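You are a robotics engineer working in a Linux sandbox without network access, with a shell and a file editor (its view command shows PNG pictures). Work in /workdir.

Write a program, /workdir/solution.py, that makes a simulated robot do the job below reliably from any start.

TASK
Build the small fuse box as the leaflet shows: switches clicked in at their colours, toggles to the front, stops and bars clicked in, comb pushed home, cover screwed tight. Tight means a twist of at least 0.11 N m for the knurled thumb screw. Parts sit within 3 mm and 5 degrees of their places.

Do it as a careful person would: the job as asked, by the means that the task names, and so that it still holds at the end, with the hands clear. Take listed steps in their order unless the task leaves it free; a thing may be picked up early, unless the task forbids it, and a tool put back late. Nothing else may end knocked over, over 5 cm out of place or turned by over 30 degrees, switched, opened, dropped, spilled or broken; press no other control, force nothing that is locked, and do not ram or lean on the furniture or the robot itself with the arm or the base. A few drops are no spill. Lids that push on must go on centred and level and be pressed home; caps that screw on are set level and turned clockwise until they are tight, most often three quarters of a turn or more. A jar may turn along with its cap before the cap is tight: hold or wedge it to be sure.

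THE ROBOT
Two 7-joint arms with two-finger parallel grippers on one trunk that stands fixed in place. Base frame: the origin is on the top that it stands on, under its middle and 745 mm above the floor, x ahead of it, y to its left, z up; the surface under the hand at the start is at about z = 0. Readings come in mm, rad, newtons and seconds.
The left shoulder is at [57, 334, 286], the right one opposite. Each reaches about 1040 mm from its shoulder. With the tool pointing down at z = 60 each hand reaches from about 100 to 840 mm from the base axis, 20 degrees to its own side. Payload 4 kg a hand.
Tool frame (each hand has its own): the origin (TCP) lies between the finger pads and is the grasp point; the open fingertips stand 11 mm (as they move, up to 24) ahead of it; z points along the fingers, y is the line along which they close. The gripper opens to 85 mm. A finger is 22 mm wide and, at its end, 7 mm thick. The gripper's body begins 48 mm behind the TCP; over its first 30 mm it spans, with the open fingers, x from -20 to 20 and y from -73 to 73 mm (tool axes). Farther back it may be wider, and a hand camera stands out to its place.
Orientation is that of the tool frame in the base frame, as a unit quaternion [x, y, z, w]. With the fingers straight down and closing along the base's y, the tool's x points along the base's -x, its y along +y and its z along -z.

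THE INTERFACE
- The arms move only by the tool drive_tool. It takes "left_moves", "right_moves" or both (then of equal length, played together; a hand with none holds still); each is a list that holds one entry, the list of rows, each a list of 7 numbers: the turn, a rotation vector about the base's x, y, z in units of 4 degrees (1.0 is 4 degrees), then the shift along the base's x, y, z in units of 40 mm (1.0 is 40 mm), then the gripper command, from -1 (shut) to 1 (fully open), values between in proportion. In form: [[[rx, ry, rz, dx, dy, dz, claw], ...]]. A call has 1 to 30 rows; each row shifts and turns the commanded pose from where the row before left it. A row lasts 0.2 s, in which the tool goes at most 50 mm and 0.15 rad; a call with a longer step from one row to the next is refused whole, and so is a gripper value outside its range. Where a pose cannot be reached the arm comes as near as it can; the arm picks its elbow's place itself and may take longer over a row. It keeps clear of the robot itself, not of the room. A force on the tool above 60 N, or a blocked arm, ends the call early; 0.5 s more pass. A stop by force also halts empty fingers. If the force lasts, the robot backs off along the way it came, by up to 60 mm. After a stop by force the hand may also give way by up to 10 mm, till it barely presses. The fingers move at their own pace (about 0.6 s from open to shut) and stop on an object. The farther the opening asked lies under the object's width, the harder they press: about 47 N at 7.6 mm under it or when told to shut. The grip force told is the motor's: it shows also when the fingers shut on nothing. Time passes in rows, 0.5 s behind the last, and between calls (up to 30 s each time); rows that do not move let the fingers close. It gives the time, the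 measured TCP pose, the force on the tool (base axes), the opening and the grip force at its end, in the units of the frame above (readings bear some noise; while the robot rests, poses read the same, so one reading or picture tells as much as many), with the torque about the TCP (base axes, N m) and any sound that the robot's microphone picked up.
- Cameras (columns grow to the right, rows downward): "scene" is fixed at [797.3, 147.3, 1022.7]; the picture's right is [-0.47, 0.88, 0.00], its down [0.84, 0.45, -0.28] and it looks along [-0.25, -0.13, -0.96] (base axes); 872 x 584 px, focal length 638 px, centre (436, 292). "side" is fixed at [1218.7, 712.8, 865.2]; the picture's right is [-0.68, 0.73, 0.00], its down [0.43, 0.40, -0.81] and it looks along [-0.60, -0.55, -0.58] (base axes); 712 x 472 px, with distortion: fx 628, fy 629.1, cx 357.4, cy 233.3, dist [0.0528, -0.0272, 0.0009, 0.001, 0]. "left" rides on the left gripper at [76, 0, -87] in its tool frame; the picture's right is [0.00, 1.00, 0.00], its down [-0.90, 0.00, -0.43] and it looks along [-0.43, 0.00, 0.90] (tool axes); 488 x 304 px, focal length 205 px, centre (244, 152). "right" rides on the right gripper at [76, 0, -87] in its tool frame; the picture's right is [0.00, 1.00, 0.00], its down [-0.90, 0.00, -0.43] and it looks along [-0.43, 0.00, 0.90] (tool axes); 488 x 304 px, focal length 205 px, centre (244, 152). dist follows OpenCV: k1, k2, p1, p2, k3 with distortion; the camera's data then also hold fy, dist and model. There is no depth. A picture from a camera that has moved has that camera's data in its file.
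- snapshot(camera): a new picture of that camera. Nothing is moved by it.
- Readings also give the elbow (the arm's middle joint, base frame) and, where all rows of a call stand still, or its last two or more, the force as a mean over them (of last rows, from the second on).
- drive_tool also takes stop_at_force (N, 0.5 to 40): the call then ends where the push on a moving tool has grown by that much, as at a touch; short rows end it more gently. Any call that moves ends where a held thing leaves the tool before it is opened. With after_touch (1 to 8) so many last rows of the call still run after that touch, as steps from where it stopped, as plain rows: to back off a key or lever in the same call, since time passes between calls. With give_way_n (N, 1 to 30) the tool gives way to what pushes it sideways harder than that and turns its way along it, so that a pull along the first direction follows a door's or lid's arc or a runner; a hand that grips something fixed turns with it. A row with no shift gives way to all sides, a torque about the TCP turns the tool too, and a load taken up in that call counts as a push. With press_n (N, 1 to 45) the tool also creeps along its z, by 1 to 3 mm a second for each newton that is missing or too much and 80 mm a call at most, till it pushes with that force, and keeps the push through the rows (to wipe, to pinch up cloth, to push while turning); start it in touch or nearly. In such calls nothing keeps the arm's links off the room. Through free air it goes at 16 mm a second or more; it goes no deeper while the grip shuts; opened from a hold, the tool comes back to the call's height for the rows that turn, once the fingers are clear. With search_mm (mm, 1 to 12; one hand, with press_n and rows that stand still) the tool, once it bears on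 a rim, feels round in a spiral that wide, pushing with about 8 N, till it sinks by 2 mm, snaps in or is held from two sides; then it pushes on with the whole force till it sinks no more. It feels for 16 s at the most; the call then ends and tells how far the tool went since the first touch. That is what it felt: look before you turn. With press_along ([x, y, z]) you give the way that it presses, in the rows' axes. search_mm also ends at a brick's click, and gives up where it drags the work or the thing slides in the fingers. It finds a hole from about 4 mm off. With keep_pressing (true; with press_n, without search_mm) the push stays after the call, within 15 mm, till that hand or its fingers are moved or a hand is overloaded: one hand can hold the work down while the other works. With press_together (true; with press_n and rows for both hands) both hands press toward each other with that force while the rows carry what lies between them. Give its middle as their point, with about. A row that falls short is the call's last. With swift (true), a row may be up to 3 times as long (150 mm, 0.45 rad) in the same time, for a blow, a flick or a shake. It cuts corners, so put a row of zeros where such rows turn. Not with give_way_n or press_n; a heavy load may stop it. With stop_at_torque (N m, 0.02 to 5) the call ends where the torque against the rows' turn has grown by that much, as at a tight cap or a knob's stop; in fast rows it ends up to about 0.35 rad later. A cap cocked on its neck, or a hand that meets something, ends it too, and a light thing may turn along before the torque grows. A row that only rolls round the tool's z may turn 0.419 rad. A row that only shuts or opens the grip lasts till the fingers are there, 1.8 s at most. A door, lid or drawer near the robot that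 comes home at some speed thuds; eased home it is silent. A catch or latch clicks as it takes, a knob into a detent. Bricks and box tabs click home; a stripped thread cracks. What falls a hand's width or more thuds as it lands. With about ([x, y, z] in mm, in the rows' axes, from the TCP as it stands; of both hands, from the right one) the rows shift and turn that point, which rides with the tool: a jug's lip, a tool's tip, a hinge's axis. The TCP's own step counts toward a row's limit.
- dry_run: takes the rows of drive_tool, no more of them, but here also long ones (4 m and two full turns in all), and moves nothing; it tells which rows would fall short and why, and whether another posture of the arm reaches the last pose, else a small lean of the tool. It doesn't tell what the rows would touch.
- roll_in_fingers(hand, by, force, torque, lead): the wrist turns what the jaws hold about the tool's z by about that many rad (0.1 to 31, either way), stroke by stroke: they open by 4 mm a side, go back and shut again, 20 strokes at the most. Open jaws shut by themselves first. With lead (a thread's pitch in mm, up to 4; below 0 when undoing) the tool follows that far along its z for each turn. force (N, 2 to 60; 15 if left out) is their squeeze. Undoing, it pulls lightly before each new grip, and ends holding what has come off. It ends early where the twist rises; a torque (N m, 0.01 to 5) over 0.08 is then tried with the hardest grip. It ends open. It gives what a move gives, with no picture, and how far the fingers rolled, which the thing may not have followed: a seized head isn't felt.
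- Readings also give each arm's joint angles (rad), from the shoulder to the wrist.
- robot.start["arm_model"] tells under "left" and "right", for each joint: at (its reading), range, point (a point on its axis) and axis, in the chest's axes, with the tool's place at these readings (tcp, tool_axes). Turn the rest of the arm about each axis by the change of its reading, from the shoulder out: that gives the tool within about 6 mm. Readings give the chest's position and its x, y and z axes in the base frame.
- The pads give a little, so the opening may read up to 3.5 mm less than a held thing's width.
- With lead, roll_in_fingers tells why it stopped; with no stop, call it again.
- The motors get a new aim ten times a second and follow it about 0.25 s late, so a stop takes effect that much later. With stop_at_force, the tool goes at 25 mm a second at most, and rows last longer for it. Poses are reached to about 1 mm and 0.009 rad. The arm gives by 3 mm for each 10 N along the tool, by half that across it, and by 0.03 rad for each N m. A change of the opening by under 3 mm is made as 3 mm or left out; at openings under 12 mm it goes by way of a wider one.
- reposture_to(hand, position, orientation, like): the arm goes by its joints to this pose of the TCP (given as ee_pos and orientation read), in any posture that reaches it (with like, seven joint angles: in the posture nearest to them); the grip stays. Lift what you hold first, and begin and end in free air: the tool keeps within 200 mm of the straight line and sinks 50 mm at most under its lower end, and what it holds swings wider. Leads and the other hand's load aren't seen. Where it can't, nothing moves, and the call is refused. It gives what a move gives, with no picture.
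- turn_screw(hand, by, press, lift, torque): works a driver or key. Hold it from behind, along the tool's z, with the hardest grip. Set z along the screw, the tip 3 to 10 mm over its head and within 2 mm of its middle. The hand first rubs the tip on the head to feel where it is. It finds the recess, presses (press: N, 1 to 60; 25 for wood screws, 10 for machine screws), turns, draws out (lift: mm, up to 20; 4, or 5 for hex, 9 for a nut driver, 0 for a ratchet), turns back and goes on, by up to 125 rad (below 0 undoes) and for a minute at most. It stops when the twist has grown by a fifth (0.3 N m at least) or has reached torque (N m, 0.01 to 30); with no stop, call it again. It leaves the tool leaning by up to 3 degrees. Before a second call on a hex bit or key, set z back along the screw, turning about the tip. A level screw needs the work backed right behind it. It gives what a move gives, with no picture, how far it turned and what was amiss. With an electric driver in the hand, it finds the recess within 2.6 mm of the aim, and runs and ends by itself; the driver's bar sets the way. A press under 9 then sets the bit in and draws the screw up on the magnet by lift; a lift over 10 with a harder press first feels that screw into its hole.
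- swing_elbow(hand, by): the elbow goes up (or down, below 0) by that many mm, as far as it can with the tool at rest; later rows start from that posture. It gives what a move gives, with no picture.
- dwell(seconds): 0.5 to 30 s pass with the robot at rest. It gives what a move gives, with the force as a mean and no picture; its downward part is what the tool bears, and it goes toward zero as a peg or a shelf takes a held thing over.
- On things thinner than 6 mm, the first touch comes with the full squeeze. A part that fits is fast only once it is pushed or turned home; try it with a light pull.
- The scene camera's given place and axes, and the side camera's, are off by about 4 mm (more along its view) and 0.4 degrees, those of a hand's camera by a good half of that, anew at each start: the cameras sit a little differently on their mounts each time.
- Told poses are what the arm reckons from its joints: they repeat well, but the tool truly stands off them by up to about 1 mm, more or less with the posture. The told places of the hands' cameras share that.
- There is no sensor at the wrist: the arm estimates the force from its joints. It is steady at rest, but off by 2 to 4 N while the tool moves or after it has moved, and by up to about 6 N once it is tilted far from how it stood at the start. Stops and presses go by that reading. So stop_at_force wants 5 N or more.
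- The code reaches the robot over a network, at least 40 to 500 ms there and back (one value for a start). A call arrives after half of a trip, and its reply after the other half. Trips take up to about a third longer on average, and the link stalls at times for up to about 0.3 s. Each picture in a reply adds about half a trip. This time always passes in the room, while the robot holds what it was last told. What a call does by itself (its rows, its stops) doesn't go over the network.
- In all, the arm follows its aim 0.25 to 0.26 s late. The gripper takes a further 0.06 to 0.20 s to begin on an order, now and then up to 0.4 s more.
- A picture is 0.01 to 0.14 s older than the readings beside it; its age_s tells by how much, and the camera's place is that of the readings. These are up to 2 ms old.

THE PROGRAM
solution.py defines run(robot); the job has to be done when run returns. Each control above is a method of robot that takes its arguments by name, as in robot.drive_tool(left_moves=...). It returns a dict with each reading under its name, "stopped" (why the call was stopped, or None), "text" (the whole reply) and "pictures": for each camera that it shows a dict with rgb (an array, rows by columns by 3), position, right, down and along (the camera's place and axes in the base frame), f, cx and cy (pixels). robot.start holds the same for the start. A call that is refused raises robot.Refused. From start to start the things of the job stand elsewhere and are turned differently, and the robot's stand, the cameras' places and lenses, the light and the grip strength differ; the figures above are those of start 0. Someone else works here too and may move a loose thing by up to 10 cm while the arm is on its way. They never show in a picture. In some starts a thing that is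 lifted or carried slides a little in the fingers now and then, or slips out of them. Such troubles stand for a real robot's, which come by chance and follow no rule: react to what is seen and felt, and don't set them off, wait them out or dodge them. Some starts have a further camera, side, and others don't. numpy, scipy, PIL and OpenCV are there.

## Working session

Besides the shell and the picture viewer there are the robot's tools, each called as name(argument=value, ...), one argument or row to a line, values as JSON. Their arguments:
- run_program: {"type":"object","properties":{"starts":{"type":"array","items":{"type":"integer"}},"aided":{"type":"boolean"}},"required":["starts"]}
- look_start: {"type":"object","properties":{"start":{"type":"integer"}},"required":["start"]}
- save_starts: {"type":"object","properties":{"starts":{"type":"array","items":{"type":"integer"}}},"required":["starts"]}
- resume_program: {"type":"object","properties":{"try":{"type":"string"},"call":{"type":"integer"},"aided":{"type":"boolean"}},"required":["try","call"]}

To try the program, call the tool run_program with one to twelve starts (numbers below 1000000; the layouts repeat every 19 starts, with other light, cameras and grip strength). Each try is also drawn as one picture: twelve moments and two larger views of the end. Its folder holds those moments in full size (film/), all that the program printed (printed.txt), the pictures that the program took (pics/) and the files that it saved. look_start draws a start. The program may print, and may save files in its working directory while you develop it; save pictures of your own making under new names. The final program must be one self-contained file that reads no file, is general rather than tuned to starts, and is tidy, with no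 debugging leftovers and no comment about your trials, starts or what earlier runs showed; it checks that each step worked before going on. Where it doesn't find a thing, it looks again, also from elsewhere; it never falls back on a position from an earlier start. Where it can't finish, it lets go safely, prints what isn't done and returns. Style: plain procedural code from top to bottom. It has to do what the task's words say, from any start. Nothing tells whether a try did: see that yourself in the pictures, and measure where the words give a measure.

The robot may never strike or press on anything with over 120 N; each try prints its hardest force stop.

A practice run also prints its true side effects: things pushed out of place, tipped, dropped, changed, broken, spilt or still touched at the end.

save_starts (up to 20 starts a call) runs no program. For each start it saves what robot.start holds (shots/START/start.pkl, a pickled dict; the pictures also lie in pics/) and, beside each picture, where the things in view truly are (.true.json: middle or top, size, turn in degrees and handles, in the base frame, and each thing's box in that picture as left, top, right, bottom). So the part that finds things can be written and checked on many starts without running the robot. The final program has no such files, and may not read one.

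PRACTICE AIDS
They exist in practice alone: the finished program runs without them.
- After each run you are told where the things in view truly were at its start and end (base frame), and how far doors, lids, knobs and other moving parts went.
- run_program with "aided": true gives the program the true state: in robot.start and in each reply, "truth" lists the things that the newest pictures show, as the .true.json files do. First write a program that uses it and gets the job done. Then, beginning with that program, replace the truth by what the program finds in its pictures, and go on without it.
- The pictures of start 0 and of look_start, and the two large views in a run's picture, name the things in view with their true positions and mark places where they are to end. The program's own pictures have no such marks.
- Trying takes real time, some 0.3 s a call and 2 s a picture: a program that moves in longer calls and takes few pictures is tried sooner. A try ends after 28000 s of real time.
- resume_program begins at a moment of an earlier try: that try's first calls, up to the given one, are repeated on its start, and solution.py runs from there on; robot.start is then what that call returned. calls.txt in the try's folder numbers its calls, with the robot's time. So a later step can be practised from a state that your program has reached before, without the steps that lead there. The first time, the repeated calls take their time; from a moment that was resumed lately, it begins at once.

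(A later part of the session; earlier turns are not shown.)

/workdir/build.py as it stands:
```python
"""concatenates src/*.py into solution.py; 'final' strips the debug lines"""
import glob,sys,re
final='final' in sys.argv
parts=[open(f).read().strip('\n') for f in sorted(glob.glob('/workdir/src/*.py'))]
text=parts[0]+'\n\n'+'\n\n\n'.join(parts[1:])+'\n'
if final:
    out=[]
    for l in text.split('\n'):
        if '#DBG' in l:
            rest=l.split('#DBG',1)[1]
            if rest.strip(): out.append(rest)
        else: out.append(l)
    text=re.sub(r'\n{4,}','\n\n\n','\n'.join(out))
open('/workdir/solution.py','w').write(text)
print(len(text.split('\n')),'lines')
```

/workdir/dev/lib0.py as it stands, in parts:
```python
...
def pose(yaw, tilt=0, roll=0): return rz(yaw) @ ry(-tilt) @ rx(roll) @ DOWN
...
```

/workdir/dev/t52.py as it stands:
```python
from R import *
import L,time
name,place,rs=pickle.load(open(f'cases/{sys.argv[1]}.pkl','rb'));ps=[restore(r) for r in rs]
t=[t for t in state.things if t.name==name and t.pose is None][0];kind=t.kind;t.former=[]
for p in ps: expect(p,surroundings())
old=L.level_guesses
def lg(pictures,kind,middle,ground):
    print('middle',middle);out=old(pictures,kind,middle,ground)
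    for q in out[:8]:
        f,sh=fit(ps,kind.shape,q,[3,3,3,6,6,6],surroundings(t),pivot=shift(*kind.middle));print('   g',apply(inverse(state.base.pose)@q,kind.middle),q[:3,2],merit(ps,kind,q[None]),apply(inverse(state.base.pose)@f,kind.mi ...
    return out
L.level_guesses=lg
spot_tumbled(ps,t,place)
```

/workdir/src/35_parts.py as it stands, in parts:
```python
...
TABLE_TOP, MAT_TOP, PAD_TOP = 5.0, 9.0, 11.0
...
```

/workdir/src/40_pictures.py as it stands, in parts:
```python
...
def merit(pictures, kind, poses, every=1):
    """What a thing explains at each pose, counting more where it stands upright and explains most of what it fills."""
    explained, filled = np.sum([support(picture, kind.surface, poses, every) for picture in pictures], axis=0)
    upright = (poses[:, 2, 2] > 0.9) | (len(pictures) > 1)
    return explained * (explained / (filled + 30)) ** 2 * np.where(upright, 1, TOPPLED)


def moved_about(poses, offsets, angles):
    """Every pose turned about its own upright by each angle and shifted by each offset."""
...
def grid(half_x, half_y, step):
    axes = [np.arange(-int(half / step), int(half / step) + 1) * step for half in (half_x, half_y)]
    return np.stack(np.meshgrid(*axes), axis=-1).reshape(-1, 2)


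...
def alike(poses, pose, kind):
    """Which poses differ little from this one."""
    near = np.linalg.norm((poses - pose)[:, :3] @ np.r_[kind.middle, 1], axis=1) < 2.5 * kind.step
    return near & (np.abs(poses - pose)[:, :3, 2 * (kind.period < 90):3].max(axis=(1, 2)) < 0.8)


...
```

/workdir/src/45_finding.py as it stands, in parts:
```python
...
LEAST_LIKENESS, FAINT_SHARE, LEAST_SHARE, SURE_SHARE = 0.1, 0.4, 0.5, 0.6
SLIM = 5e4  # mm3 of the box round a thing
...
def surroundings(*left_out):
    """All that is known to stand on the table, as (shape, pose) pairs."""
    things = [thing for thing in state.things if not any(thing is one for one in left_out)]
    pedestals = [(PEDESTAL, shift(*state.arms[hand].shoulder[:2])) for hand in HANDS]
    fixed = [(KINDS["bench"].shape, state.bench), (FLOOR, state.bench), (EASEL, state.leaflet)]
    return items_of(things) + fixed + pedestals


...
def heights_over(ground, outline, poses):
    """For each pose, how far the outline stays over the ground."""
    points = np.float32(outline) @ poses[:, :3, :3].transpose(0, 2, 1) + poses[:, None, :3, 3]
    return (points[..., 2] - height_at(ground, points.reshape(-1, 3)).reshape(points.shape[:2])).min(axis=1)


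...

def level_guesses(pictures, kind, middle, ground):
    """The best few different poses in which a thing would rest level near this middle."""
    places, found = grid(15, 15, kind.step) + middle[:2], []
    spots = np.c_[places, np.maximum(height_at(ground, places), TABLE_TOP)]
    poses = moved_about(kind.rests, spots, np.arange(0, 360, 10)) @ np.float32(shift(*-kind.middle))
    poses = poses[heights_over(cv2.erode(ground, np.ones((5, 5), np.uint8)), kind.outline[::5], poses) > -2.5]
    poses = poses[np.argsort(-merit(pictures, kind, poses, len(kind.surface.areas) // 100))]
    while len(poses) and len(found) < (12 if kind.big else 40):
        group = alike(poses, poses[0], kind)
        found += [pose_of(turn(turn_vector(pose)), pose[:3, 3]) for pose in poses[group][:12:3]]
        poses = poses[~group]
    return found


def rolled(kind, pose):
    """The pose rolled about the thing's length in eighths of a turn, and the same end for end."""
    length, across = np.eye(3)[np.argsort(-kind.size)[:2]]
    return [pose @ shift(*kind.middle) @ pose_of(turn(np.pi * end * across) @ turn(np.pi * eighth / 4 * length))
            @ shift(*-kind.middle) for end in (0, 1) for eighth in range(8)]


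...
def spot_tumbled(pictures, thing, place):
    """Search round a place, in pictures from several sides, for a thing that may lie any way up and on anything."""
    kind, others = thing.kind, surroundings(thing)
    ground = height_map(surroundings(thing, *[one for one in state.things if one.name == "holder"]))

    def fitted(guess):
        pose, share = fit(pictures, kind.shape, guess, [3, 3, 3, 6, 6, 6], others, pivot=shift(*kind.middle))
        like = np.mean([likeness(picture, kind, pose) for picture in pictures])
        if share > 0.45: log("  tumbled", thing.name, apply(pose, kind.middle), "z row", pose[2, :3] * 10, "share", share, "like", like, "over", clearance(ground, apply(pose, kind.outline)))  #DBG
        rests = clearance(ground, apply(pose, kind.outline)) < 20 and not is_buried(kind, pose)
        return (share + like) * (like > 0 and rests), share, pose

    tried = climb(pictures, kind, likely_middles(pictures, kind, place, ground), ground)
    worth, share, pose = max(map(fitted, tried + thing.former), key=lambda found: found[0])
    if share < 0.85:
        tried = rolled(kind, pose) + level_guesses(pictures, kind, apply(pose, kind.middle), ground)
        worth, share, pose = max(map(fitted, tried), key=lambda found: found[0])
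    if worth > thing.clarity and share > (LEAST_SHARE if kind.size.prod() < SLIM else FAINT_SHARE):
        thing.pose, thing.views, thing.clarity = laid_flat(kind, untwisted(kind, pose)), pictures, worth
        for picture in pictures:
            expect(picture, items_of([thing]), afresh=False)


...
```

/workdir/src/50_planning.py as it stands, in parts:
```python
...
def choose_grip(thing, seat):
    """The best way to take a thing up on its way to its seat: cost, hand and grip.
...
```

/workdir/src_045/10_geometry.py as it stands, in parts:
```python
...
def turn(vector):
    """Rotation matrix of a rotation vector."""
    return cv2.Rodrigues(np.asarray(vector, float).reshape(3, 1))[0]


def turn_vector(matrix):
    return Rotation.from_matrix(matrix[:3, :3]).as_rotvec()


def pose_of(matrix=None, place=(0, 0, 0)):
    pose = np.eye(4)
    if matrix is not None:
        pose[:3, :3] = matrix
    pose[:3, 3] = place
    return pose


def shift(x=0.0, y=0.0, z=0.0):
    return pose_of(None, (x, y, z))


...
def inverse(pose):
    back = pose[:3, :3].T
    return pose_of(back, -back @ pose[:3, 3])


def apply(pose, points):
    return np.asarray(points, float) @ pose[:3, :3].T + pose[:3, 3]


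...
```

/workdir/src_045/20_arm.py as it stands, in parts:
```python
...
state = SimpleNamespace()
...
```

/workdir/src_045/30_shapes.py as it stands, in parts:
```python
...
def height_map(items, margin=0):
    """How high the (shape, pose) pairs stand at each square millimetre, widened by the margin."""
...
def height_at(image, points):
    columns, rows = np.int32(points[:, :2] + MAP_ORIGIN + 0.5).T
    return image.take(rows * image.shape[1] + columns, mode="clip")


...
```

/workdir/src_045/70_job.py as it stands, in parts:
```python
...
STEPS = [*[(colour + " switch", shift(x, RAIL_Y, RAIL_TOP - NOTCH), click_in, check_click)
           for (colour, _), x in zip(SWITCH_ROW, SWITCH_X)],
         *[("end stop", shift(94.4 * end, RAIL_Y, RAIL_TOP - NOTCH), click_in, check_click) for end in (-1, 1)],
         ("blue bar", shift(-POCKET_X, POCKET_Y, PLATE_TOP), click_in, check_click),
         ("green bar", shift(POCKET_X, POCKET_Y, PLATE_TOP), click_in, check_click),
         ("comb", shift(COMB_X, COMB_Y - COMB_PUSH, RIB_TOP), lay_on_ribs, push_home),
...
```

```bash
cd /workdir/dev && sed -i "s/surroundings(t),pivot=shift(\*kind.middle));print/surroundings(t),None,(3,2,2,1.5,1.5),pivot=shift(*kind.middle));print/" t52.py && python t52.py 46_104_1176 | cut -c1-130 | grep -A8 ^middle;  sed -i "s/(3,2,2,1.5,1.5)/(4,4,3,3,2,1.5)/" t52.py && python t52.py 46_104_1176 | cut -c1-130 | grep -A8 ^middle
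```

```text
middle [598.3   96.93  21.87]
   g [144.19  14.94   7.8 ] [-0.98 -0.17 -0.  ] [20.19] [143.06  12.95   7.76] 0.37894736842105264
   g [142.13  12.76   7.8 ] [-0.94  0.34  0.  ] [17.32] [140.79  10.97   7.68] 0.39325842696629215
   g [146.37  12.88   7.8 ] [-1.  0.  0.] [16.44] [145.28  12.23   8.39] 0.33
   g [144.07  19.18   7.81] [-0.34 -0.94  0.  ] [17.34] [143.79  21.8    7.73] 0.4215686274509804
   g [137.65  21.12   7.82] [ 0.98 -0.17 -0.  ] [18.92] [135.87  23.43   7.43] 0.48148148148148145
   g [139.71  23.3    7.82] [ 0.87 -0.5   0.  ] [18.26] [138.24  24.38   8.2 ] 0.44
   g [139.71  23.3    7.82] [ 0.94 -0.34 -0.  ] [15.75] [138.78  23.53   6.89] 0.36893203883495146
   g [141.89  21.24   7.82] [ 0.64 -0.77 -0.  ] [14.24] [141.13  20.89   8.05] 0.35106382978723405
middle [598.3   96.93  21.87]
   g [144.19  14.94   7.8 ] [-0.98 -0.17 -0.  ] [20.19] [143.14  12.94   7.51] 0.3655913978494624
   g [142.13  12.76   7.8 ] [-0.94  0.34  0.  ] [17.32] [140.78  10.94   7.66] 0.4175824175824176
   g [146.37  12.88   7.8 ] [-1.  0.  0.] [16.44] [143.28  12.18   7.9 ] 0.4479166666666667
   g [144.07  19.18   7.81] [-0.34 -0.94  0.  ] [17.34] [143.41  21.75   7.53] 0.3883495145631068
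   g [137.65  21.12   7.82] [ 0.98 -0.17 -0.  ] [18.92] [135.29  23.1    7.81] 0.5
   g [139.71  23.3    7.82] [ 0.87 -0.5   0.  ] [18.26] [138.23  24.36   8.14] 0.45454545454545453
   g [139.71  23.3    7.82] [ 0.94 -0.34 -0.  ] [15.75] [138.03  23.86   7.23] 0.3333333333333333
   g [141.89  21.24   7.82] [ 0.64 -0.77 -0.  ] [14.24] [141.3   21.44   8.67] 0.35106382978723405
```

```bash
cd /workdir/dev && python - <<'E'
p='../src/45_finding.py';s=open(p).read()
s=s.replace('''    while len(poses) and len(found) < (12 if kind.big else 40):
        group = alike(poses, poses[0], kind)
        found += [pose_of(turn(turn_vector(pose)), pose[:3, 3]) for pose in poses[group][:12:3]]
        poses = poses[~group]
    return found
''','''    while len(poses) and len(found) < (9 if kind.big else 36):
        found += [pose_of(turn(turn_vector(poses[0])), poses[0, :3, 3] + [x, y, 0]) for x, y in grid(3, 3, 3)]
        poses = poses[~alike(poses, poses[0], kind)]
    return found
''').replace('''    """The best few different poses in which a thing would rest level near this middle."""''','''    """The best few different poses in which a thing would rest level near this middle, and those round them."""''')
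open(p,'w').write(s)
E
(python t40.py v1 2 31 34 36 46 > /tmp/a.txt 2>&1 &  python t40.py v2 37 > /tmp/b.txt 2>&1; wait); cat /tmp/a.txt /tmp/b.txt | grep -E "WORSE|BETTER| - |46_|Error|line" | cut -c1-100; cat /tmp/a.txt /tmp/b.txt | awk '{print $NF}' | sort -n | tail -5 | tr '\n' ' '
```

```text
27_8_646 screw - 0.00 best 0.00   8s
27_8_866 screw - 0.00 best 0.00   8s
27_8_885 screw - 0.00 best 0.00   6s
46_104_1176 screw [605.  88.  19.] [-0. -1. -0.] 0.53 best 0.56   6s
46_107_1001 end stop [277.  14.  11.] [-1.  -0.3  0. ] 0.87 best 0.87   4s
46_110_191 dark swi - 0.00 best 0.00   21s
46_110_221 dark swi - 0.00 best 0.00   16s
37_67_376 yellow s - 0.00 best 0.00   10s
37_67_476 yellow s [ 511. -112.   50.] [-1.  -0.1 -0. ] 0.53 best 0.70 WORSE  14s
37_67_492 yellow s - 0.00 best 0.00   12s
37_69_542 end stop - 0.00 best 0.56 WORSE  5s
37_69_562 end stop - 0.00 best 0.00   4s
20s 21s 41s 45s 46s 
```

```bash
cd /workdir/dev && sed -i "s/,None,(4,4,3,3,2,1.5),pivot/,pivot/; s/out\[:8\]/out[:9]/" t52.py && python t52.py 46_104_1176 | cut -c1-130 | grep -A9 ^middle
```

```text
middle [598.3   96.93  21.87]
   g [139.95  14.82   7.8 ] [-0.98 -0.17 -0.  ] [13.93] [141.82  13.79   8.3 ] 0.3695652173913043
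   g [142.13  12.76   7.8 ] [-0.98 -0.17 -0.  ] [18.31] [142.91  12.65   7.08] 0.3516483516483517
   g [144.31  10.7    7.79] [-0.98 -0.17 -0.  ] [17.4] [143.7   12.45   7.62] 0.3763440860215054
   g [142.01  17.     7.81] [-0.98 -0.17 -0.  ] [9.16] [142.09  15.62   8.55] 0.3763440860215054
   g [144.19  14.94   7.8 ] [-0.98 -0.17 -0.  ] [20.19] [143.09  12.93   7.71] 0.37894736842105264
   g [146.37  12.88   7.8 ] [-0.98 -0.17 -0.  ] [18.1] [143.98  12.75   7.79] 0.34408602150537637
   g [144.07  19.18   7.81] [-0.98 -0.17 -0.  ] [5.29] [143.53  18.27   8.57] 0.35789473684210527
   g [146.25  17.12   7.81] [-0.98 -0.17 -0.  ] [12.89] [146.96  17.15   8.09] 0.32075471698113206
   g [148.43  15.06   7.8 ] [-0.98 -0.17 -0.  ] [12.17] [147.79  16.96   8.93] 0.32075471698113206
```

```bash
cd /workdir/dev && python - <<'E'
p='../src/45_finding.py';s=open(p).read()
a=s.index('def level_guesses');b=s.index('def rolled')
s=s[:a]+'''def level_guesses(pictures, kind, middle, ground):
    """Poses round the best few in which a thing would rest level near this middle."""
    places, back, best = grid(15, 15, kind.step) + middle[:2], shift(*-kind.middle), []
    spots = np.c_[places, np.maximum(height_at(ground, places), TABLE_TOP)]
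    poses = moved_about(kind.rests, spots, np.arange(0, 360, 10)) @ back
    poses = poses[heights_over(cv2.erode(ground, np.ones((5, 5), np.uint8)), kind.outline[::5], poses) > -2.5]
    poses = poses[np.argsort(-merit(pictures, kind, poses, len(kind.surface.areas) // 100))]
    while len(poses) and len(best) < 3:
        best.append(poses[0] @ shift(*kind.middle))
        poses = poses[~alike(poses, poses[0], kind)]
    poses = moved_about(np.reshape(best, (-1, 4, 4)), grid(3, 3, 3), [-25, 0, 25])
    return [pose_of(turn(turn_vector(pose)), pose[:3, 3]) @ back for pose in poses]


'''+s[b:]
s=s.replace('''        tried = rolled(kind, pose) + level_guesses(pictures, kind, apply(pose, kind.middle), ground)
''','''        tried = rolled(kind, pose)
        tried += level_guesses(pictures, kind, apply(pose, kind.middle), ground) if slim else []
''').replace('''    kind, others = thing.kind, surroundings(thing)
    ground = height_map(surroundings(thing, *[one''','''    kind, others, slim = thing.kind, surroundings(thing), thing.kind.size.prod() < SLIM
    ground = height_map(surroundings(thing, *[one''').replace("share > (LEAST_SHARE if kind.size.prod() < SLIM else FAINT_SHARE)","share > (LEAST_SHARE if slim else FAINT_SHARE)")
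open(p,'w').write(s)
E
(python t40.py v1 2 31 34 36 > /tmp/a.txt 2>&1 &  python t40.py v2 37_69 37_72 37_62_692 46_10 > /tmp/b.txt 2>&1; wait); cat /tmp/a.txt /tmp/b.txt | grep -E "WORSE|BETTER| - |46_|Error|line" | cut -c1-100; cat /tmp/a.txt /tmp/b.txt | awk '{print $NF}' | sort -n | tail -5 | tr '\n' ' '
```

```text
27_8_646 screw - 0.00 best 0.00   11s
27_8_866 screw - 0.00 best 0.00   12s
27_8_885 screw - 0.00 best 0.00   9s
37_69_542 end stop - 0.00 best 0.56 WORSE  6s
37_69_562 end stop - 0.00 best 0.00   6s
46_104_1176 screw [610.  99.  19.] [-0. -1.  0.] 0.76 best 0.56  BETTER 9s
46_107_1001 end stop [277.  14.  11.] [-1.  -0.3  0. ] 0.87 best 0.87   4s
13s 16s 18s 18s 19s 
```

```bash
cd /workdir/dev && cat >> t52.py <<'E'
t.failed=[];c,h,g=choose_grip(t,STEPS[-1][1]);print('GRIP',c,h,g and (g.width,g.cost,(inverse(state.base.pose)@t.pose@g.pose)[:3,2:].T))
E
python t52.py 46_104_1176 | tail -2 | cut -c1-150; cd ..; python build.py; cat dev/test.txt; cp -r src src_047
```

```text
GRIP 10.19316623453092 left (22, 0.0, array([[ -0.52,   0.08,  -0.85],
       [155.56,  15.03,  24.61]]))
2234 lines
{}
```

run_program(
  starts=[114,115,116,117,118,119,120,121,122,123,124,125],
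)

```text
start 114: the program ran to its end; ended at 1834 s after 1250 calls; force stops 0; side effects: none; picture: runs/047_start114/film.png
truly, at the start (base frame, mm): fuse box base middle [453.0, -91.0, 46.0], turned 179.0 degrees; busbar comb middle [554.0, -395.0, 16.0], turned 90.0 degrees; fuse box cover middle [407.0, -350.0, 43.0], turned 90.0 degrees; main switch middle [467.0, 175.0, 46.0], turned 90.0 degrees; earth trip middle [467.0, 243.0, 46.0], turned 90.0 degrees; orange breaker middle [350.0, 115.0, 46.0], turned 90.0 degrees; yellow breaker middle [350.0, 165.0, 46.0], turned 90.0 degrees; yellow breaker middle [467.0, 115.0, 46.0], turned 90.0 degrees; orange breaker middle [350.0, 265.0, 46.0], turned 90.0 degrees; purple breaker middle [350.0, 215.0, 46.0], turned 90.0 degrees; purple breaker middle [350.0, 315.0, 46.0], turned 90.0 degrees; rail end stop middle [446.0, 315.0, 26.0], turned 180.0 degrees; rail end stop middle [488.0, 315.0, 26.0], turned 180.0 degrees; neutral bar middle [555.0, 155.0, 20.0], turned 90.0 degrees; earth bar middle [555.0, 270.0, 20.0], turned 90.0 degrees; knurled thumb screw middle [560.0, -285.0, 23.0], turned 90.0 degrees
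truly, at the end (base frame, mm): fuse box base middle [453.0, -90.0, 46.0], turned 178.0 degrees; busbar comb middle [426.0, -51.0, 56.0], turned 178.0 degrees; fuse box cover middle [452.0, -90.0, 67.0], turned 178.0 degrees; main switch middle [524.0, -98.0, 72.0], turned 178.0 degrees; earth trip middle [488.0, -97.0, 72.0], turned 178.0 degrees; orange breaker middle [461.0, -96.0, 72.0], turned 178.0 degrees; yellow breaker middle [426.0, -94.0, 72.0], turned 178.0 degrees; yellow breaker middle [444.0, -95.0, 72.0], turned 178.0 degrees; orange breaker middle [408.0, -94.0, 72.0], turned 178.0 degrees; purple breaker middle [390.0, -93.0, 72.0], turned 178.0 degrees; purple breaker middle [372.0, -92.0, 72.0], turned 178.0 degrees; rail end stop middle [358.0, -92.0, 52.0], turned -2.0 degrees; rail end stop middle [547.0, -99.0, 52.0], turned -2.0 degrees; neutral bar middle [500.0, -168.0, 44.0], turned 178.0 degrees; earth bar middle [400.0, -164.0, 44.0], turned 178.0 degrees; knurled thumb screw middle [565.0, -100.0, 85.0], turned 143.0 degrees
The fuse box is built.

start 115: the program ran to its end; ended at 14 s after 6 calls; force stops 0; side effects: none; picture: runs/047_start115/film.png
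truly, at the start (base frame, mm): fuse box base middle [455.0, -69.0, 46.0], turned -178.0 degrees; busbar comb middle [554.0, -395.0, 16.0], turned 90.0 degrees; fuse box cover middle [407.0, -350.0, 43.0], turned 90.0 degrees; main switch middle [467.0, 175.0, 46.0], turned 90.0 degrees; earth trip middle [467.0, 243.0, 46.0], turned 90.0 degrees; orange breaker middle [350.0, 115.0, 46.0], turned 90.0 degrees; yellow breaker middle [350.0, 165.0, 46.0], turned 90.0 degrees; yellow breaker middle [467.0, 115.0, 46.0], turned 90.0 degrees; orange breaker middle [350.0, 265.0, 46.0], turned 90.0 degrees; purple breaker middle [350.0, 215.0, 46.0], turned 90.0 degrees; purple breaker middle [350.0, 315.0, 46.0], turned 90.0 degrees; rail end stop middle [446.0, 315.0, 26.0], turned 180.0 degrees; rail end stop middle [488.0, 315.0, 26.0], turned 180.0 degrees; neutral bar middle [555.0, 155.0, 20.0], turned 90.0 degrees; earth bar middle [562.0, 261.0, 16.0], turned 96.0 degrees; knurled thumb screw middle [560.0, -285.0, 23.0], turned 90.0 degrees
truly, at the end (base frame, mm): fuse box base middle [455.0, -69.0, 46.0], turned -178.0 degrees; busbar comb middle [554.0, -395.0, 16.0], turned 90.0 degrees; fuse box cover middle [407.0, -350.0, 43.0], turned 90.0 degrees; main switch middle [467.0, 175.0, 46.0], turned 90.0 degrees; earth trip middle [467.0, 243.0, 46.0], turned 90.0 degrees; orange breaker middle [350.0, 115.0, 46.0], turned 90.0 degrees; yellow breaker middle [350.0, 165.0, 46.0], turned 90.0 degrees; yellow breaker middle [467.0, 115.0, 46.0], turned 90.0 degrees; orange breaker middle [350.0, 265.0, 46.0], turned 90.0 degrees; purple breaker middle [350.0, 215.0, 46.0], turned 90.0 degrees; purple breaker middle [350.0, 315.0, 46.0], turned 90.0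 degrees; rail end stop middle [446.0, 315.0, 26.0], turned 180.0 degrees; rail end stop middle [488.0, 315.0, 26.0], turned 180.0 degrees; neutral bar middle [555.0, 155.0, 20.0], turned 90.0 degrees; earth bar middle [562.0, 261.0, 16.0], turned 96.0 degrees; knurled thumb screw middle [560.0, -285.0, 23.0], turned 90.0 degrees
Not done: red switch, dark switch, orange switch, yellow switch, yellow switch, orange switch, purple switch, purple switch, end stop, end stop, blue bar, green bar, comb, cover, screw, screw

start 116: the program ran to its end; ended at 2060 s after 1141 calls; force stops 0; side effects: none; picture: runs/047_start116/film.png
truly, at the start (base frame, mm): fuse box base middle [497.0, -12.0, 46.0], turned 135.0 degrees; busbar comb middle [813.0, -170.0, 16.0], turned 135.0 degrees; fuse box cover middle [677.0, -243.0, 43.0], turned 135.0 degrees; main switch middle [348.0, 171.0, 46.0], turned 135.0 degrees; earth trip middle [315.0, 226.0, 27.0], turned 108.0 degrees; orange breaker middle [308.0, 46.0, 46.0], turned 135.0 degrees; yellow breaker middle [272.0, 81.0, 46.0], turned 135.0 degrees; yellow breaker middle [390.0, 129.0, 46.0], turned 135.0 degrees; orange breaker middle [202.0, 152.0, 46.0], turned 135.0 degrees; purple breaker middle [237.0, 117.0, 46.0], turned 135.0 degrees; purple breaker middle [166.0, 187.0, 46.0], turned 135.0 degrees; rail end stop middle [234.0, 255.0, 26.0], turned -135.0 degrees; rail end stop middle [264.0, 285.0, 26.0], turned -135.0 degrees; neutral bar middle [424.0, 219.0, 20.0], turned 135.0 degrees; earth bar middle [343.0, 301.0, 20.0], turned 135.0 degrees; knurled thumb screw middle [730.0, -101.0, 22.0], turned -170.0 degrees
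truly, at the end (base frame, mm): fuse box base middle [503.0, -18.0, 46.0], turned 135.0 degrees; busbar comb middle [511.0, 28.0, 56.0], turned 134.0 degrees; fuse box cover middle [504.0, -19.0, 67.0], turned 135.0 degrees; main switch middle [550.0, -73.0, 72.0], turned 134.0 degrees; earth trip middle [524.0, -47.0, 72.0], turned 134.0 degrees; orange breaker middle [505.0, -28.0, 72.0], turned 134.0 degrees; yellow breaker middle [480.0, -3.0, 72.0], turned 134.0 degrees; yellow breaker middle [493.0, -15.0, 72.0], turned 134.0 degrees; orange breaker middle [468.0, 10.0, 72.0], turned 134.0 degrees; purple breaker middle [455.0, 23.0, 72.0], turned 134.0 degrees; purple breaker middle [442.0, 36.0, 72.0], turned 135.0 degrees; rail end stop middle [433.0, 46.0, 52.0], turned -46.0 degrees; rail end stop middle [565.0, -89.0, 52.0], turned 135.0 degrees; neutral bar middle [484.0, -107.0, 44.0], turned 135.0 degrees; earth bar middle [413.0, -36.0, 44.0], turned 135.0 degrees; knurled thumb screw middle [420.0, 59.0, 85.0], turned -70.0 degrees
The fuse box is built.

start 117: the program ran to its end; ended at 1661 s after 1061 calls; force stops 0; side effects: none; picture: runs/047_start117/film.png
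truly, at the start (base frame, mm): fuse box base middle [503.0, -21.0, 46.0], turned 133.0 degrees; busbar comb middle [325.0, -318.0, 16.0], turned 45.0 degrees; fuse box cover middle [252.0, -182.0, 43.0], turned 45.0 degrees; main switch middle [666.0, 147.0, 46.0], turned 45.0 degrees; earth trip middle [714.0, 195.0, 46.0], turned 45.0 degrees; orange breaker middle [541.0, 187.0, 46.0], turned 45.0 degrees; yellow breaker middle [576.0, 223.0, 46.0], turned 45.0 degrees; yellow breaker middle [624.0, 105.0, 46.0], turned 45.0 degrees; orange breaker middle [647.0, 293.0, 46.0], turned 45.0 degrees; purple breaker middle [612.0, 258.0, 46.0], turned 45.0 degrees; purple breaker middle [682.0, 329.0, 46.0], turned 45.0 degrees; rail end stop middle [750.0, 261.0, 26.0], turned 135.0 degrees; rail end stop middle [780.0, 231.0, 26.0], turned 135.0 degrees; neutral bar middle [714.0, 71.0, 20.0], turned 45.0 degrees; earth bar middle [814.0, 146.0, 16.0], turned 78.0 degrees; knurled thumb screw middle [407.0, -244.0, 23.0], turned 45.0 degrees
truly, at the end (base frame, mm): fuse box base middle [503.0, -23.0, 46.0], turned 134.0 degrees; busbar comb middle [512.0, 22.0, 56.0], turned 134.0 degrees; fuse box cover middle [504.0, -23.0, 67.0], turned 133.0 degrees; main switch middle [549.0, -79.0, 72.0], turned 133.0 degrees; earth trip middle [524.0, -53.0, 72.0], turned 134.0 degrees; orange breaker middle [506.0, -33.0, 72.0], turned 134.0 degrees; yellow breaker middle [481.0, -7.0, 72.0], turned 134.0 degrees; yellow breaker middle [493.0, -20.0, 72.0], turned 134.0 degrees; orange breaker middle [469.0, 6.0, 72.0], turned 134.0 degrees; purple breaker middle [456.0, 19.0, 72.0], turned 134.0 degrees; purple breaker middle [444.0, 32.0, 72.0], turned 134.0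 degrees; rail end stop middle [565.0, -95.0, 52.0], turned -47.0 degrees; rail end stop middle [434.0, 42.0, 52.0], turned 133.0 degrees; neutral bar middle [483.0, -112.0, 44.0], turned 133.0 degrees; earth bar middle [414.0, -40.0, 44.0], turned -46.0 degrees; knurled thumb screw middle [422.0, 55.0, 85.0], turned 14.0 degrees
The fuse box is built.

start 118: the program ran to its end; ended at 1672 s after 1053 calls; force stops 0; side effects: none; picture: runs/047_start118/film.png
truly, at the start (base frame, mm): fuse box base middle [506.0, -99.0, 46.0], turned -98.0 degrees; busbar comb middle [554.0, -445.0, 16.0], turned 90.0 degrees; fuse box cover middle [407.0, -400.0, 43.0], turned 90.0 degrees; main switch middle [467.0, 125.0, 46.0], turned 90.0 degrees; earth trip middle [555.0, 309.0, 27.0], turned 77.0 degrees; orange breaker middle [350.0, 65.0, 46.0], turned 90.0 degrees; yellow breaker middle [350.0, 115.0, 46.0], turned 90.0 degrees; yellow breaker middle [467.0, 65.0, 46.0], turned 90.0 degrees; orange breaker middle [350.0, 215.0, 46.0], turned 90.0 degrees; purple breaker middle [350.0, 165.0, 46.0], turned 90.0 degrees; purple breaker middle [350.0, 265.0, 46.0], turned 90.0 degrees; rail end stop middle [446.0, 265.0, 26.0], turned 180.0 degrees; rail end stop middle [488.0, 265.0, 26.0], turned 180.0 degrees; neutral bar middle [555.0, 105.0, 20.0], turned 90.0 degrees; earth bar middle [555.0, 220.0, 20.0], turned 90.0 degrees; knurled thumb screw middle [526.0, -338.0, 20.0], turned 92.0 degrees
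truly, at the end (base frame, mm): fuse box base middle [501.0, -105.0, 46.0], turned -97.0 degrees; busbar comb middle [460.0, -127.0, 56.0], turned -97.0 degrees; fuse box cover middle [501.0, -105.0, 67.0], turned -97.0 degrees; main switch middle [515.0, -34.0, 72.0], turned -97.0 degrees; earth trip middle [510.0, -70.0, 72.0], turned -97.0 degrees; orange breaker middle [507.0, -97.0, 72.0], turned -97.0 degrees; yellow breaker middle [503.0, -132.0, 72.0], turned -97.0 degrees; yellow breaker middle [505.0, -115.0, 72.0], turned -97.0 degrees; orange breaker middle [501.0, -150.0, 72.0], turned -97.0 degrees; purple breaker middle [498.0, -168.0, 72.0], turned -97.0 degrees; purple breaker middle [496.0, -186.0, 72.0], turned -97.0 degrees; rail end stop middle [495.0, -200.0, 52.0], turned 82.0 degrees; rail end stop middle [517.0, -12.0, 52.0], turned 83.0 degrees; neutral bar middle [583.0, -65.0, 44.0], turned 83.0 degrees; earth bar middle [571.0, -164.0, 44.0], turned 83.0 degrees; knurled thumb screw middle [492.0, -218.0, 85.0], turned 30.0 degrees
The fuse box is built.

start 119: the program ran to its end; ended at 1879 s after 1247 calls; force stops 0; side effects: none; picture: runs/047_start119/film.png
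truly, at the start (base frame, mm): fuse box base middle [483.0, -2.0, 46.0], turned 45.0 degrees; busbar comb middle [325.0, -318.0, 16.0], turned 45.0 degrees; fuse box cover middle [252.0, -182.0, 43.0], turned 45.0 degrees; main switch middle [666.0, 147.0, 46.0], turned 45.0 degrees; earth trip middle [714.0, 195.0, 46.0], turned 45.0 degrees; orange breaker middle [541.0, 187.0, 46.0], turned 45.0 degrees; yellow breaker middle [576.0, 223.0, 46.0], turned 45.0 degrees; yellow breaker middle [624.0, 105.0, 46.0], turned 45.0 degrees; orange breaker middle [647.0, 294.0, 46.0], turned 45.0 degrees; purple breaker middle [612.0, 258.0, 46.0], turned 45.0 degrees; purple breaker middle [682.0, 329.0, 46.0], turned 45.0 degrees; rail end stop middle [750.0, 261.0, 26.0], turned 135.0 degrees; rail end stop middle [780.0, 231.0, 26.0], turned 135.0 degrees; neutral bar middle [725.0, 59.0, 16.0], turned -90.0 degrees; earth bar middle [795.0, 152.0, 20.0], turned 45.0 degrees; knurled thumb screw middle [407.0, -244.0, 23.0], turned 45.0 degrees
truly, at the end (base frame, mm): fuse box base middle [480.0, -4.0, 46.0], turned 45.0 degrees; busbar comb middle [526.0, -12.0, 56.0], turned 45.0 degrees; fuse box cover middle [480.0, -4.0, 67.0], turned 45.0 degrees; main switch middle [425.0, -51.0, 72.0], turned 45.0 degrees; earth trip middle [450.0, -25.0, 72.0], turned 44.0 degrees; orange breaker middle [508.0, 31.0, 72.0], turned 45.0 degrees; yellow breaker middle [495.0, 19.0, 72.0], turned 45.0 degrees; yellow breaker middle [483.0, 6.0, 72.0], turned 45.0 degrees; orange breaker middle [470.0, -6.0, 72.0], turned 45.0 degrees; purple breaker middle [521.0, 44.0, 72.0], turned 44.0 degrees; purple breaker middle [534.0, 57.0, 72.0], turned 45.0 degrees; rail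 end stop middle [409.0, -67.0, 52.0], turned -136.0 degrees; rail end stop middle [543.0, 66.0, 52.0], turned 45.0 degrees; neutral bar middle [391.0, 15.0, 44.0], turned -135.0 degrees; earth bar middle [462.0, 86.0, 44.0], turned 45.0 degrees; knurled thumb screw middle [396.0, -80.0, 85.0], turned 143.0 degrees
The fuse box is built.

start 120: the program ran to its end; ended at 1788 s after 1130 calls; force stops 0; side effects: none; picture: runs/047_start120/film.png
truly, at the start (base frame, mm): fuse box base middle [469.0, 20.0, 46.0], turned 130.0 degrees; busbar comb middle [325.0, -318.0, 16.0], turned 45.0 degrees; fuse box cover middle [252.0, -182.0, 43.0], turned 45.0 degrees; main switch middle [666.0, 147.0, 46.0], turned 45.0 degrees; earth trip middle [714.0, 195.0, 46.0], turned 45.0 degrees; orange breaker middle [541.0, 187.0, 46.0], turned 45.0 degrees; yellow breaker middle [576.0, 223.0, 46.0], turned 45.0 degrees; yellow breaker middle [624.0, 105.0, 46.0], turned 45.0 degrees; orange breaker middle [647.0, 294.0, 46.0], turned 45.0 degrees; purple breaker middle [612.0, 258.0, 46.0], turned 45.0 degrees; purple breaker middle [682.0, 329.0, 46.0], turned 45.0 degrees; rail end stop middle [750.0, 261.0, 26.0], turned 135.0 degrees; rail end stop middle [780.0, 231.0, 26.0], turned 135.0 degrees; neutral bar middle [719.0, 52.0, 16.0], turned 85.0 degrees; earth bar middle [795.0, 152.0, 20.0], turned 45.0 degrees; knurled thumb screw middle [417.0, -259.0, 22.0], turned -107.0 degrees
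truly, at the end (base frame, mm): fuse box base middle [472.0, 20.0, 46.0], turned 130.0 degrees; busbar comb middle [484.0, 65.0, 56.0], turned 130.0 degrees; fuse box cover middle [473.0, 20.0, 67.0], turned 130.0 degrees; main switch middle [514.0, -38.0, 72.0], turned 129.0 degrees; earth trip middle [491.0, -11.0, 72.0], turned 129.0 degrees; orange breaker middle [474.0, 10.0, 72.0], turned 129.0 degrees; yellow breaker middle [450.0, 38.0, 72.0], turned 129.0 degrees; yellow breaker middle [462.0, 24.0, 72.0], turned 129.0 degrees; orange breaker middle [439.0, 51.0, 72.0], turned 130.0 degrees; purple breaker middle [416.0, 79.0, 72.0], turned 130.0 degrees; purple breaker middle [427.0, 65.0, 72.0], turned 130.0 degrees; rail end stop middle [528.0, -56.0, 52.0], turned -50.0 degrees; rail end stop middle [407.0, 90.0, 52.0], turned 130.0 degrees; neutral bar middle [445.0, -67.0, 44.0], turned 130.0 degrees; earth bar middle [381.0, 10.0, 44.0], turned -50.0 degrees; knurled thumb screw middle [395.0, 104.0, 85.0], turned -136.0 degrees
The fuse box is built.

start 121: the program ran to its end; ended at 1978 s after 1219 calls; force stops 0; side effects: none; picture: runs/047_start121/film.png
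truly, at the start (base frame, mm): fuse box base middle [521.0, -41.0, 46.0], turned 131.0 degrees; busbar comb middle [325.0, -318.0, 16.0], turned 45.0 degrees; fuse box cover middle [252.0, -182.0, 43.0], turned 45.0 degrees; main switch middle [666.0, 147.0, 46.0], turned 45.0 degrees; earth trip middle [714.0, 195.0, 46.0], turned 45.0 degrees; orange breaker middle [541.0, 187.0, 46.0], turned 45.0 degrees; yellow breaker middle [576.0, 223.0, 46.0], turned 45.0 degrees; yellow breaker middle [624.0, 105.0, 46.0], turned 45.0 degrees; orange breaker middle [647.0, 294.0, 46.0], turned 45.0 degrees; purple breaker middle [612.0, 258.0, 46.0], turned 45.0 degrees; purple breaker middle [682.0, 329.0, 46.0], turned 45.0 degrees; rail end stop middle [750.0, 261.0, 26.0], turned 135.0 degrees; rail end stop middle [780.0, 231.0, 26.0], turned 135.0 degrees; neutral bar middle [714.0, 71.0, 20.0], turned 45.0 degrees; earth bar middle [795.0, 152.0, 20.0], turned 45.0 degrees; knurled thumb screw middle [407.0, -244.0, 23.0], turned 45.0 degrees
truly, at the end (base frame, mm): fuse box base middle [522.0, -44.0, 46.0], turned 131.0 degrees; busbar comb middle [533.0, 1.0, 56.0], turned 131.0 degrees; fuse box cover middle [522.0, -44.0, 67.0], turned 131.0 degrees; main switch middle [565.0, -101.0, 72.0], turned 131.0 degrees; earth trip middle [542.0, -74.0, 72.0], turned 131.0 degrees; orange breaker middle [524.0, -54.0, 72.0], turned 131.0 degrees; yellow breaker middle [500.0, -26.0, 72.0], turned 131.0 degrees; yellow breaker middle [512.0, -40.0, 72.0], turned 131.0 degrees; orange breaker middle [489.0, -13.0, 72.0], turned 131.0 degrees; purple breaker middle [477.0, 1.0, 72.0], turned 131.0 degrees; purple breaker middle [465.0, 14.0, 72.0], turned 131.0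 degrees; rail end stop middle [580.0, -118.0, 52.0], turned -49.0 degrees; rail end stop middle [456.0, 25.0, 52.0], turned 131.0 degrees; neutral bar middle [497.0, -131.0, 44.0], turned 131.0 degrees; earth bar middle [432.0, -55.0, 44.0], turned 131.0 degrees; knurled thumb screw middle [444.0, 39.0, 85.0], turned 19.0 degrees
The fuse box is built.

start 122: the program ran to its end; ended at 1584 s after 980 calls; force stops 0; side effects: none; picture: runs/047_start122/film.png
truly, at the start (base frame, mm): fuse box base middle [469.0, 77.0, 46.0], turned -177.0 degrees; busbar comb middle [554.0, -295.0, 16.0], turned 90.0 degrees; fuse box cover middle [407.0, -250.0, 43.0], turned 90.0 degrees; main switch middle [467.0, 275.0, 46.0], turned 90.0 degrees; earth trip middle [467.0, 343.0, 46.0], turned 90.0 degrees; orange breaker middle [350.0, 215.0, 46.0], turned 90.0 degrees; yellow breaker middle [350.0, 265.0, 46.0], turned 90.0 degrees; yellow breaker middle [467.0, 215.0, 46.0], turned 90.0 degrees; orange breaker middle [350.0, 365.0, 46.0], turned 90.0 degrees; purple breaker middle [350.0, 315.0, 46.0], turned 90.0 degrees; purple breaker middle [350.0, 415.0, 46.0], turned 90.0 degrees; rail end stop middle [446.0, 415.0, 26.0], turned 180.0 degrees; rail end stop middle [488.0, 415.0, 26.0], turned 180.0 degrees; neutral bar middle [555.0, 255.0, 20.0], turned 90.0 degrees; earth bar middle [555.0, 370.0, 20.0], turned 90.0 degrees; knurled thumb screw middle [560.0, -185.0, 23.0], turned 90.0 degrees
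truly, at the end (base frame, mm): fuse box base middle [471.0, 75.0, 46.0], turned -177.0 degrees; busbar comb middle [441.0, 111.0, 56.0], turned -177.0 degrees; fuse box cover middle [470.0, 75.0, 67.0], turned -177.0 degrees; main switch middle [543.0, 74.0, 72.0], turned -177.0 degrees; earth trip middle [507.0, 72.0, 72.0], turned -177.0 degrees; orange breaker middle [480.0, 70.0, 72.0], turned -177.0 degrees; yellow breaker middle [444.0, 68.0, 72.0], turned -177.0 degrees; yellow breaker middle [462.0, 69.0, 72.0], turned -177.0 degrees; orange breaker middle [426.0, 67.0, 72.0], turned -177.0 degrees; purple breaker middle [390.0, 65.0, 72.0], turned -177.0 degrees; purple breaker middle [408.0, 66.0, 72.0], turned -177.0 degrees; rail end stop middle [565.0, 75.0, 52.0], turned -177.0 degrees; rail end stop middle [377.0, 65.0, 52.0], turned 3.0 degrees; neutral bar middle [525.0, 2.0, 44.0], turned 3.0 degrees; earth bar middle [425.0, -4.0, 44.0], turned 3.0 degrees; knurled thumb screw middle [358.0, 64.0, 85.0], turned -56.0 degrees
The fuse box is built.

start 123: the program ran to its end; ended at 1742 s after 1224 calls; force stops 0; side effects: none; picture: runs/047_start123/film.png
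truly, at the start (base frame, mm): fuse box base middle [508.0, -11.0, 46.0], turned 46.0 degrees; busbar comb middle [325.0, -318.0, 16.0], turned 45.0 degrees; fuse box cover middle [252.0, -182.0, 43.0], turned 45.0 degrees; main switch middle [666.0, 147.0, 46.0], turned 45.0 degrees; earth trip middle [714.0, 195.0, 46.0], turned 45.0 degrees; orange breaker middle [541.0, 187.0, 46.0], turned 45.0 degrees; yellow breaker middle [576.0, 223.0, 46.0], turned 45.0 degrees; yellow breaker middle [624.0, 105.0, 46.0], turned 45.0 degrees; orange breaker middle [647.0, 293.0, 46.0], turned 45.0 degrees; purple breaker middle [612.0, 258.0, 46.0], turned 45.0 degrees; purple breaker middle [682.0, 329.0, 46.0], turned 45.0 degrees; rail end stop middle [750.0, 261.0, 26.0], turned 135.0 degrees; rail end stop middle [780.0, 231.0, 26.0], turned 135.0 degrees; neutral bar middle [714.0, 71.0, 20.0], turned 45.0 degrees; earth bar middle [795.0, 152.0, 20.0], turned 45.0 degrees; knurled thumb screw middle [407.0, -244.0, 23.0], turned 45.0 degrees
truly, at the end (base frame, mm): fuse box base middle [505.0, -12.0, 46.0], turned 45.0 degrees; busbar comb middle [552.0, -18.0, 56.0], turned 45.0 degrees; fuse box cover middle [505.0, -12.0, 67.0], turned 45.0 degrees; main switch middle [451.0, -59.0, 72.0], turned 45.0 degrees; earth trip middle [476.0, -34.0, 72.0], turned 45.0 degrees; orange breaker middle [533.0, 24.0, 72.0], turned 46.0 degrees; yellow breaker middle [508.0, -2.0, 72.0], turned 46.0 degrees; yellow breaker middle [521.0, 11.0, 72.0], turned 45.0 degrees; orange breaker middle [495.0, -15.0, 72.0], turned 45.0 degrees; purple breaker middle [546.0, 37.0, 72.0], turned 45.0 degrees; purple breaker middle [558.0, 50.0, 72.0], turned 46.0 degrees; rail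 end stop middle [435.0, -76.0, 52.0], turned -134.0 degrees; rail end stop middle [568.0, 59.0, 52.0], turned 45.0 degrees; neutral bar middle [416.0, 6.0, 44.0], turned 46.0 degrees; earth bar middle [486.0, 77.0, 44.0], turned 46.0 degrees; knurled thumb screw middle [422.0, -89.0, 85.0], turned 54.0 degrees
The fuse box is built.

start 124: the program ran to its end; ended at 1692 s after 1023 calls; force stops 0; side effects: none; picture: runs/047_start124/film.png
truly, at the start (base frame, mm): fuse box base middle [544.0, -35.0, 46.0], turned -133.0 degrees; busbar comb middle [325.0, -318.0, 16.0], turned 45.0 degrees; fuse box cover middle [252.0, -182.0, 43.0], turned 45.0 degrees; main switch middle [666.0, 147.0, 46.0], turned 45.0 degrees; earth trip middle [714.0, 195.0, 46.0], turned 45.0 degrees; orange breaker middle [541.0, 187.0, 46.0], turned 45.0 degrees; yellow breaker middle [576.0, 223.0, 46.0], turned 45.0 degrees; yellow breaker middle [624.0, 105.0, 46.0], turned 45.0 degrees; orange breaker middle [647.0, 294.0, 46.0], turned 45.0 degrees; purple breaker middle [612.0, 258.0, 46.0], turned 45.0 degrees; purple breaker middle [682.0, 329.0, 46.0], turned 45.0 degrees; rail end stop middle [750.0, 261.0, 26.0], turned 135.0 degrees; rail end stop middle [780.0, 231.0, 26.0], turned 135.0 degrees; neutral bar middle [714.0, 71.0, 20.0], turned 45.0 degrees; earth bar middle [795.0, 152.0, 20.0], turned 45.0 degrees; knurled thumb screw middle [407.0, -244.0, 23.0], turned 45.0 degrees
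truly, at the end (base frame, mm): fuse box base middle [540.0, -36.0, 46.0], turned -132.0 degrees; busbar comb middle [494.0, -31.0, 56.0], turned -132.0 degrees; fuse box cover middle [539.0, -36.0, 67.0], turned -132.0 degrees; main switch middle [593.0, 14.0, 72.0], turned -132.0 degrees; earth trip middle [568.0, -13.0, 72.0], turned -132.0 degrees; orange breaker middle [550.0, -33.0, 72.0], turned -133.0 degrees; yellow breaker middle [526.0, -59.0, 72.0], turned -132.0 degrees; yellow breaker middle [538.0, -46.0, 72.0], turned -132.0 degrees; orange breaker middle [514.0, -73.0, 72.0], turned -132.0 degrees; purple breaker middle [502.0, -86.0, 72.0], turned -132.0 degrees; purple breaker middle [490.0, -99.0, 72.0], turned -132.0 degrees; rail end stop middle [608.0, 31.0, 52.0], turned 47.0 degrees; rail end stop middle [480.0, -109.0, 52.0], turned -132.0 degrees; neutral bar middle [630.0, -50.0, 44.0], turned 48.0 degrees; earth bar middle [563.0, -124.0, 44.0], turned 48.0 degrees; knurled thumb screw middle [468.0, -123.0, 85.0], turned -34.0 degrees
The fuse box is built.

start 125: the program ran to its end; ended at 1707 s after 1081 calls; force stops 0; side effects: none; picture: runs/047_start125/film.png
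truly, at the start (base frame, mm): fuse box base middle [456.0, -2.0, 46.0], turned -170.0 degrees; busbar comb middle [554.0, -345.0, 16.0], turned 90.0 degrees; fuse box cover middle [407.0, -300.0, 43.0], turned 90.0 degrees; main switch middle [467.0, 225.0, 46.0], turned 90.0 degrees; earth trip middle [467.0, 293.0, 46.0], turned 90.0 degrees; orange breaker middle [350.0, 165.0, 46.0], turned 90.0 degrees; yellow breaker middle [350.0, 215.0, 46.0], turned 90.0 degrees; yellow breaker middle [467.0, 165.0, 46.0], turned 90.0 degrees; orange breaker middle [350.0, 315.0, 46.0], turned 90.0 degrees; purple breaker middle [350.0, 265.0, 46.0], turned 90.0 degrees; purple breaker middle [350.0, 365.0, 46.0], turned 90.0 degrees; rail end stop middle [446.0, 365.0, 26.0], turned 180.0 degrees; rail end stop middle [488.0, 365.0, 26.0], turned 180.0 degrees; neutral bar middle [555.0, 205.0, 20.0], turned 90.0 degrees; earth bar middle [555.0, 320.0, 20.0], turned 90.0 degrees; knurled thumb screw middle [560.0, -235.0, 23.0], turned 90.0 degrees
truly, at the end (base frame, mm): fuse box base middle [459.0, -5.0, 46.0], turned -170.0 degrees; busbar comb middle [426.0, 28.0, 56.0], turned -170.0 degrees; fuse box cover middle [458.0, -5.0, 67.0], turned -171.0 degrees; main switch middle [531.0, 2.0, 72.0], turned -171.0 degrees; earth trip middle [495.0, -4.0, 72.0], turned -171.0 degrees; orange breaker middle [469.0, -8.0, 72.0], turned -170.0 degrees; yellow breaker middle [433.0, -14.0, 72.0], turned -170.0 degrees; yellow breaker middle [451.0, -11.0, 72.0], turned -171.0 degrees; orange breaker middle [415.0, -17.0, 72.0], turned -170.0 degrees; purple breaker middle [398.0, -20.0, 72.0], turned -170.0 degrees; purple breaker middle [380.0, -23.0, 72.0], turned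 -170.0 degrees; rail end stop middle [366.0, -25.0, 52.0], turned 10.0 degrees; rail end stop middle [553.0, 6.0, 52.0], turned 9.0 degrees; neutral bar middle [521.0, -71.0, 44.0], turned 9.0 degrees; earth bar middle [422.0, -88.0, 44.0], turned 10.0 degrees; knurled thumb screw middle [348.0, -29.0, 85.0], turned -60.0 degrees
The fuse box is built.
```

```bash
cd /workdir && cat runs/047_start115/log.txt | cut -c1-160; ls runs/047_start115/pics; cd dev && python sum.py 47
```

```text
[5 11] END 0 cpu 1.60
000_left.json
000_left.png
000_right.json
000_right.png
000_scene.json
000_scene.png
000_side.json
000_side.png
004_scene.json
004_scene.png
005_scene.json
005_scene.png
006_scene.json
006_scene.png
007_scene.json
007_scene.png
114 covx2 scrs37 scrx4f14s38 | 866:scr:stopped 867:scr:thread_False_[ 876:scr:thread_False_[ 885:scr:thread_False_[ 894:scr:thread_False_[ 903:scr:thread_False_[ 912:scr:thread_False_[ 919:scr:thread_False_[ 928:scr:thread_False_[ 936:scr:thread_False_[ 945:scr:thread_False_[ 954:scr:thread_False_[ 963:scr:thread_False_[ 970:scr:stopped 972:scr:thread_False_[ 1045:scr:inspect_[506.3 1070:scr:stopped END 16 cpu 119.07 
115  | END 0 cpu 1.60 
116 darx3 comx2 scrs37 scrx2f4s37 | 594:com:out_of_reach 715:scr:stopped 940:scr:stopped 942:scr:thread_False_[ 954:scr:stopped 956:scr:thread_False_[ 963:scr:stopped END 16 cpu 106.79 
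117 endx2 grex3 scrs38 scrs38 | 671:scr:stopped END 16 cpu 114.15 
118 darx2 grex2 scrs37 scrs38 | 874:scr:stopped END 16 cpu 98.90 
119 yelx4 yelx2 endx2 blux2 grex5 scrf2s38 scrs38 | 174:yel:stopped 174:yel:DROPPED_yellow 282:yel:stopped 282:yel:DROPPED_yellow 642:gre:stopped 642:gre:DROPPED_green_ 859:scr:stopped END 16 cpu 134.43 
120 endx2 blux3 grex2 scrf4s38 scrs38 | 98:dar:stopped 232:yel:stopped 465:blu:stopped 465:blu:DROPPED_blue_b 484:blu:inspect_[684.3 718:scr:stopped 720:scr:thread_False_[ 727:scr:stopped 729:scr:thread_False_[ 736:scr:stopped 738:scr:thread_False_[ 950:scr:stopped END 16 cpu 127.48 
121 endx2 grex9 scrs40 scrs38 | 509:gre:stopped 509:gre:DROPPED_green_ 583:gre:stopped 583:gre:DROPPED_green_ 831:scr:stopped END 16 cpu 145.64 
122 darx2 scrs37 scrs38 | 93:dar:stopped 93:dar:DROPPED_dark_s 803:scr:stopped END 16 cpu 86.13 
123 darx2 yelx5 endx2 grex2 scrs37 scrx2s38 | 93:dar:stopped 93:dar:DROPPED_dark_s 127:dar:stopped 182:ora:stopped 260:yel:stopped 260:yel:DROPPED_yellow 281:yel:stopped 281:yel:DROPPED_yellow END 16 cpu 139.71 
124 endx2 scrs38 scrs38 | 503:gre:inspect_[795.2 849:scr:stopped END 16 cpu 97.05 
125 endx2 endx2 covx2 scrs37 scrs37 | END 16 cpu 97.50 
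switch 88 [0.6, 0.65, 0.66, 0.66, 0.68, 0.69, 0.69, 0.7, 0.72, 0.72]
stop 36 [0.0, 0.0, 0.0, 0.0, 0.0, 0.0, 0.0, 0.0, 0.0, 0.0]
bar 22 [0.79, 0.82, 0.83, 0.86, 0.88, 0.89, 0.89, 0.91, 0.91, 0.92]
comb 11 [0.79, 0.85, 0.85, 0.86, 0.89, 0.94, 0.98, 0.99, 1.0, 1.0]
cover 11 [0.8, 0.81, 0.83, 0.83, 0.86, 0.88, 0.9, 0.95, 0.95, 0.97]
screw 45 [0.6, 0.62, 0.63, 0.68, 0.68, 0.72, 0.72, 0.76, 0.78, 0.8]
```

```bash
cd /workdir && python -c "
from PIL import Image
a=Image.open('runs/047_start115/pics/004_scene.png').convert('RGB');b=Image.open('runs/047_start114/pics/004_scene.png').convert('RGB')
m=Image.new('RGB',(a.width+b.width,a.height));m.paste(a,(0,0));m.paste(b,(a.width,0));m.save('pics/v.png')"
```

```text
(no output)
```

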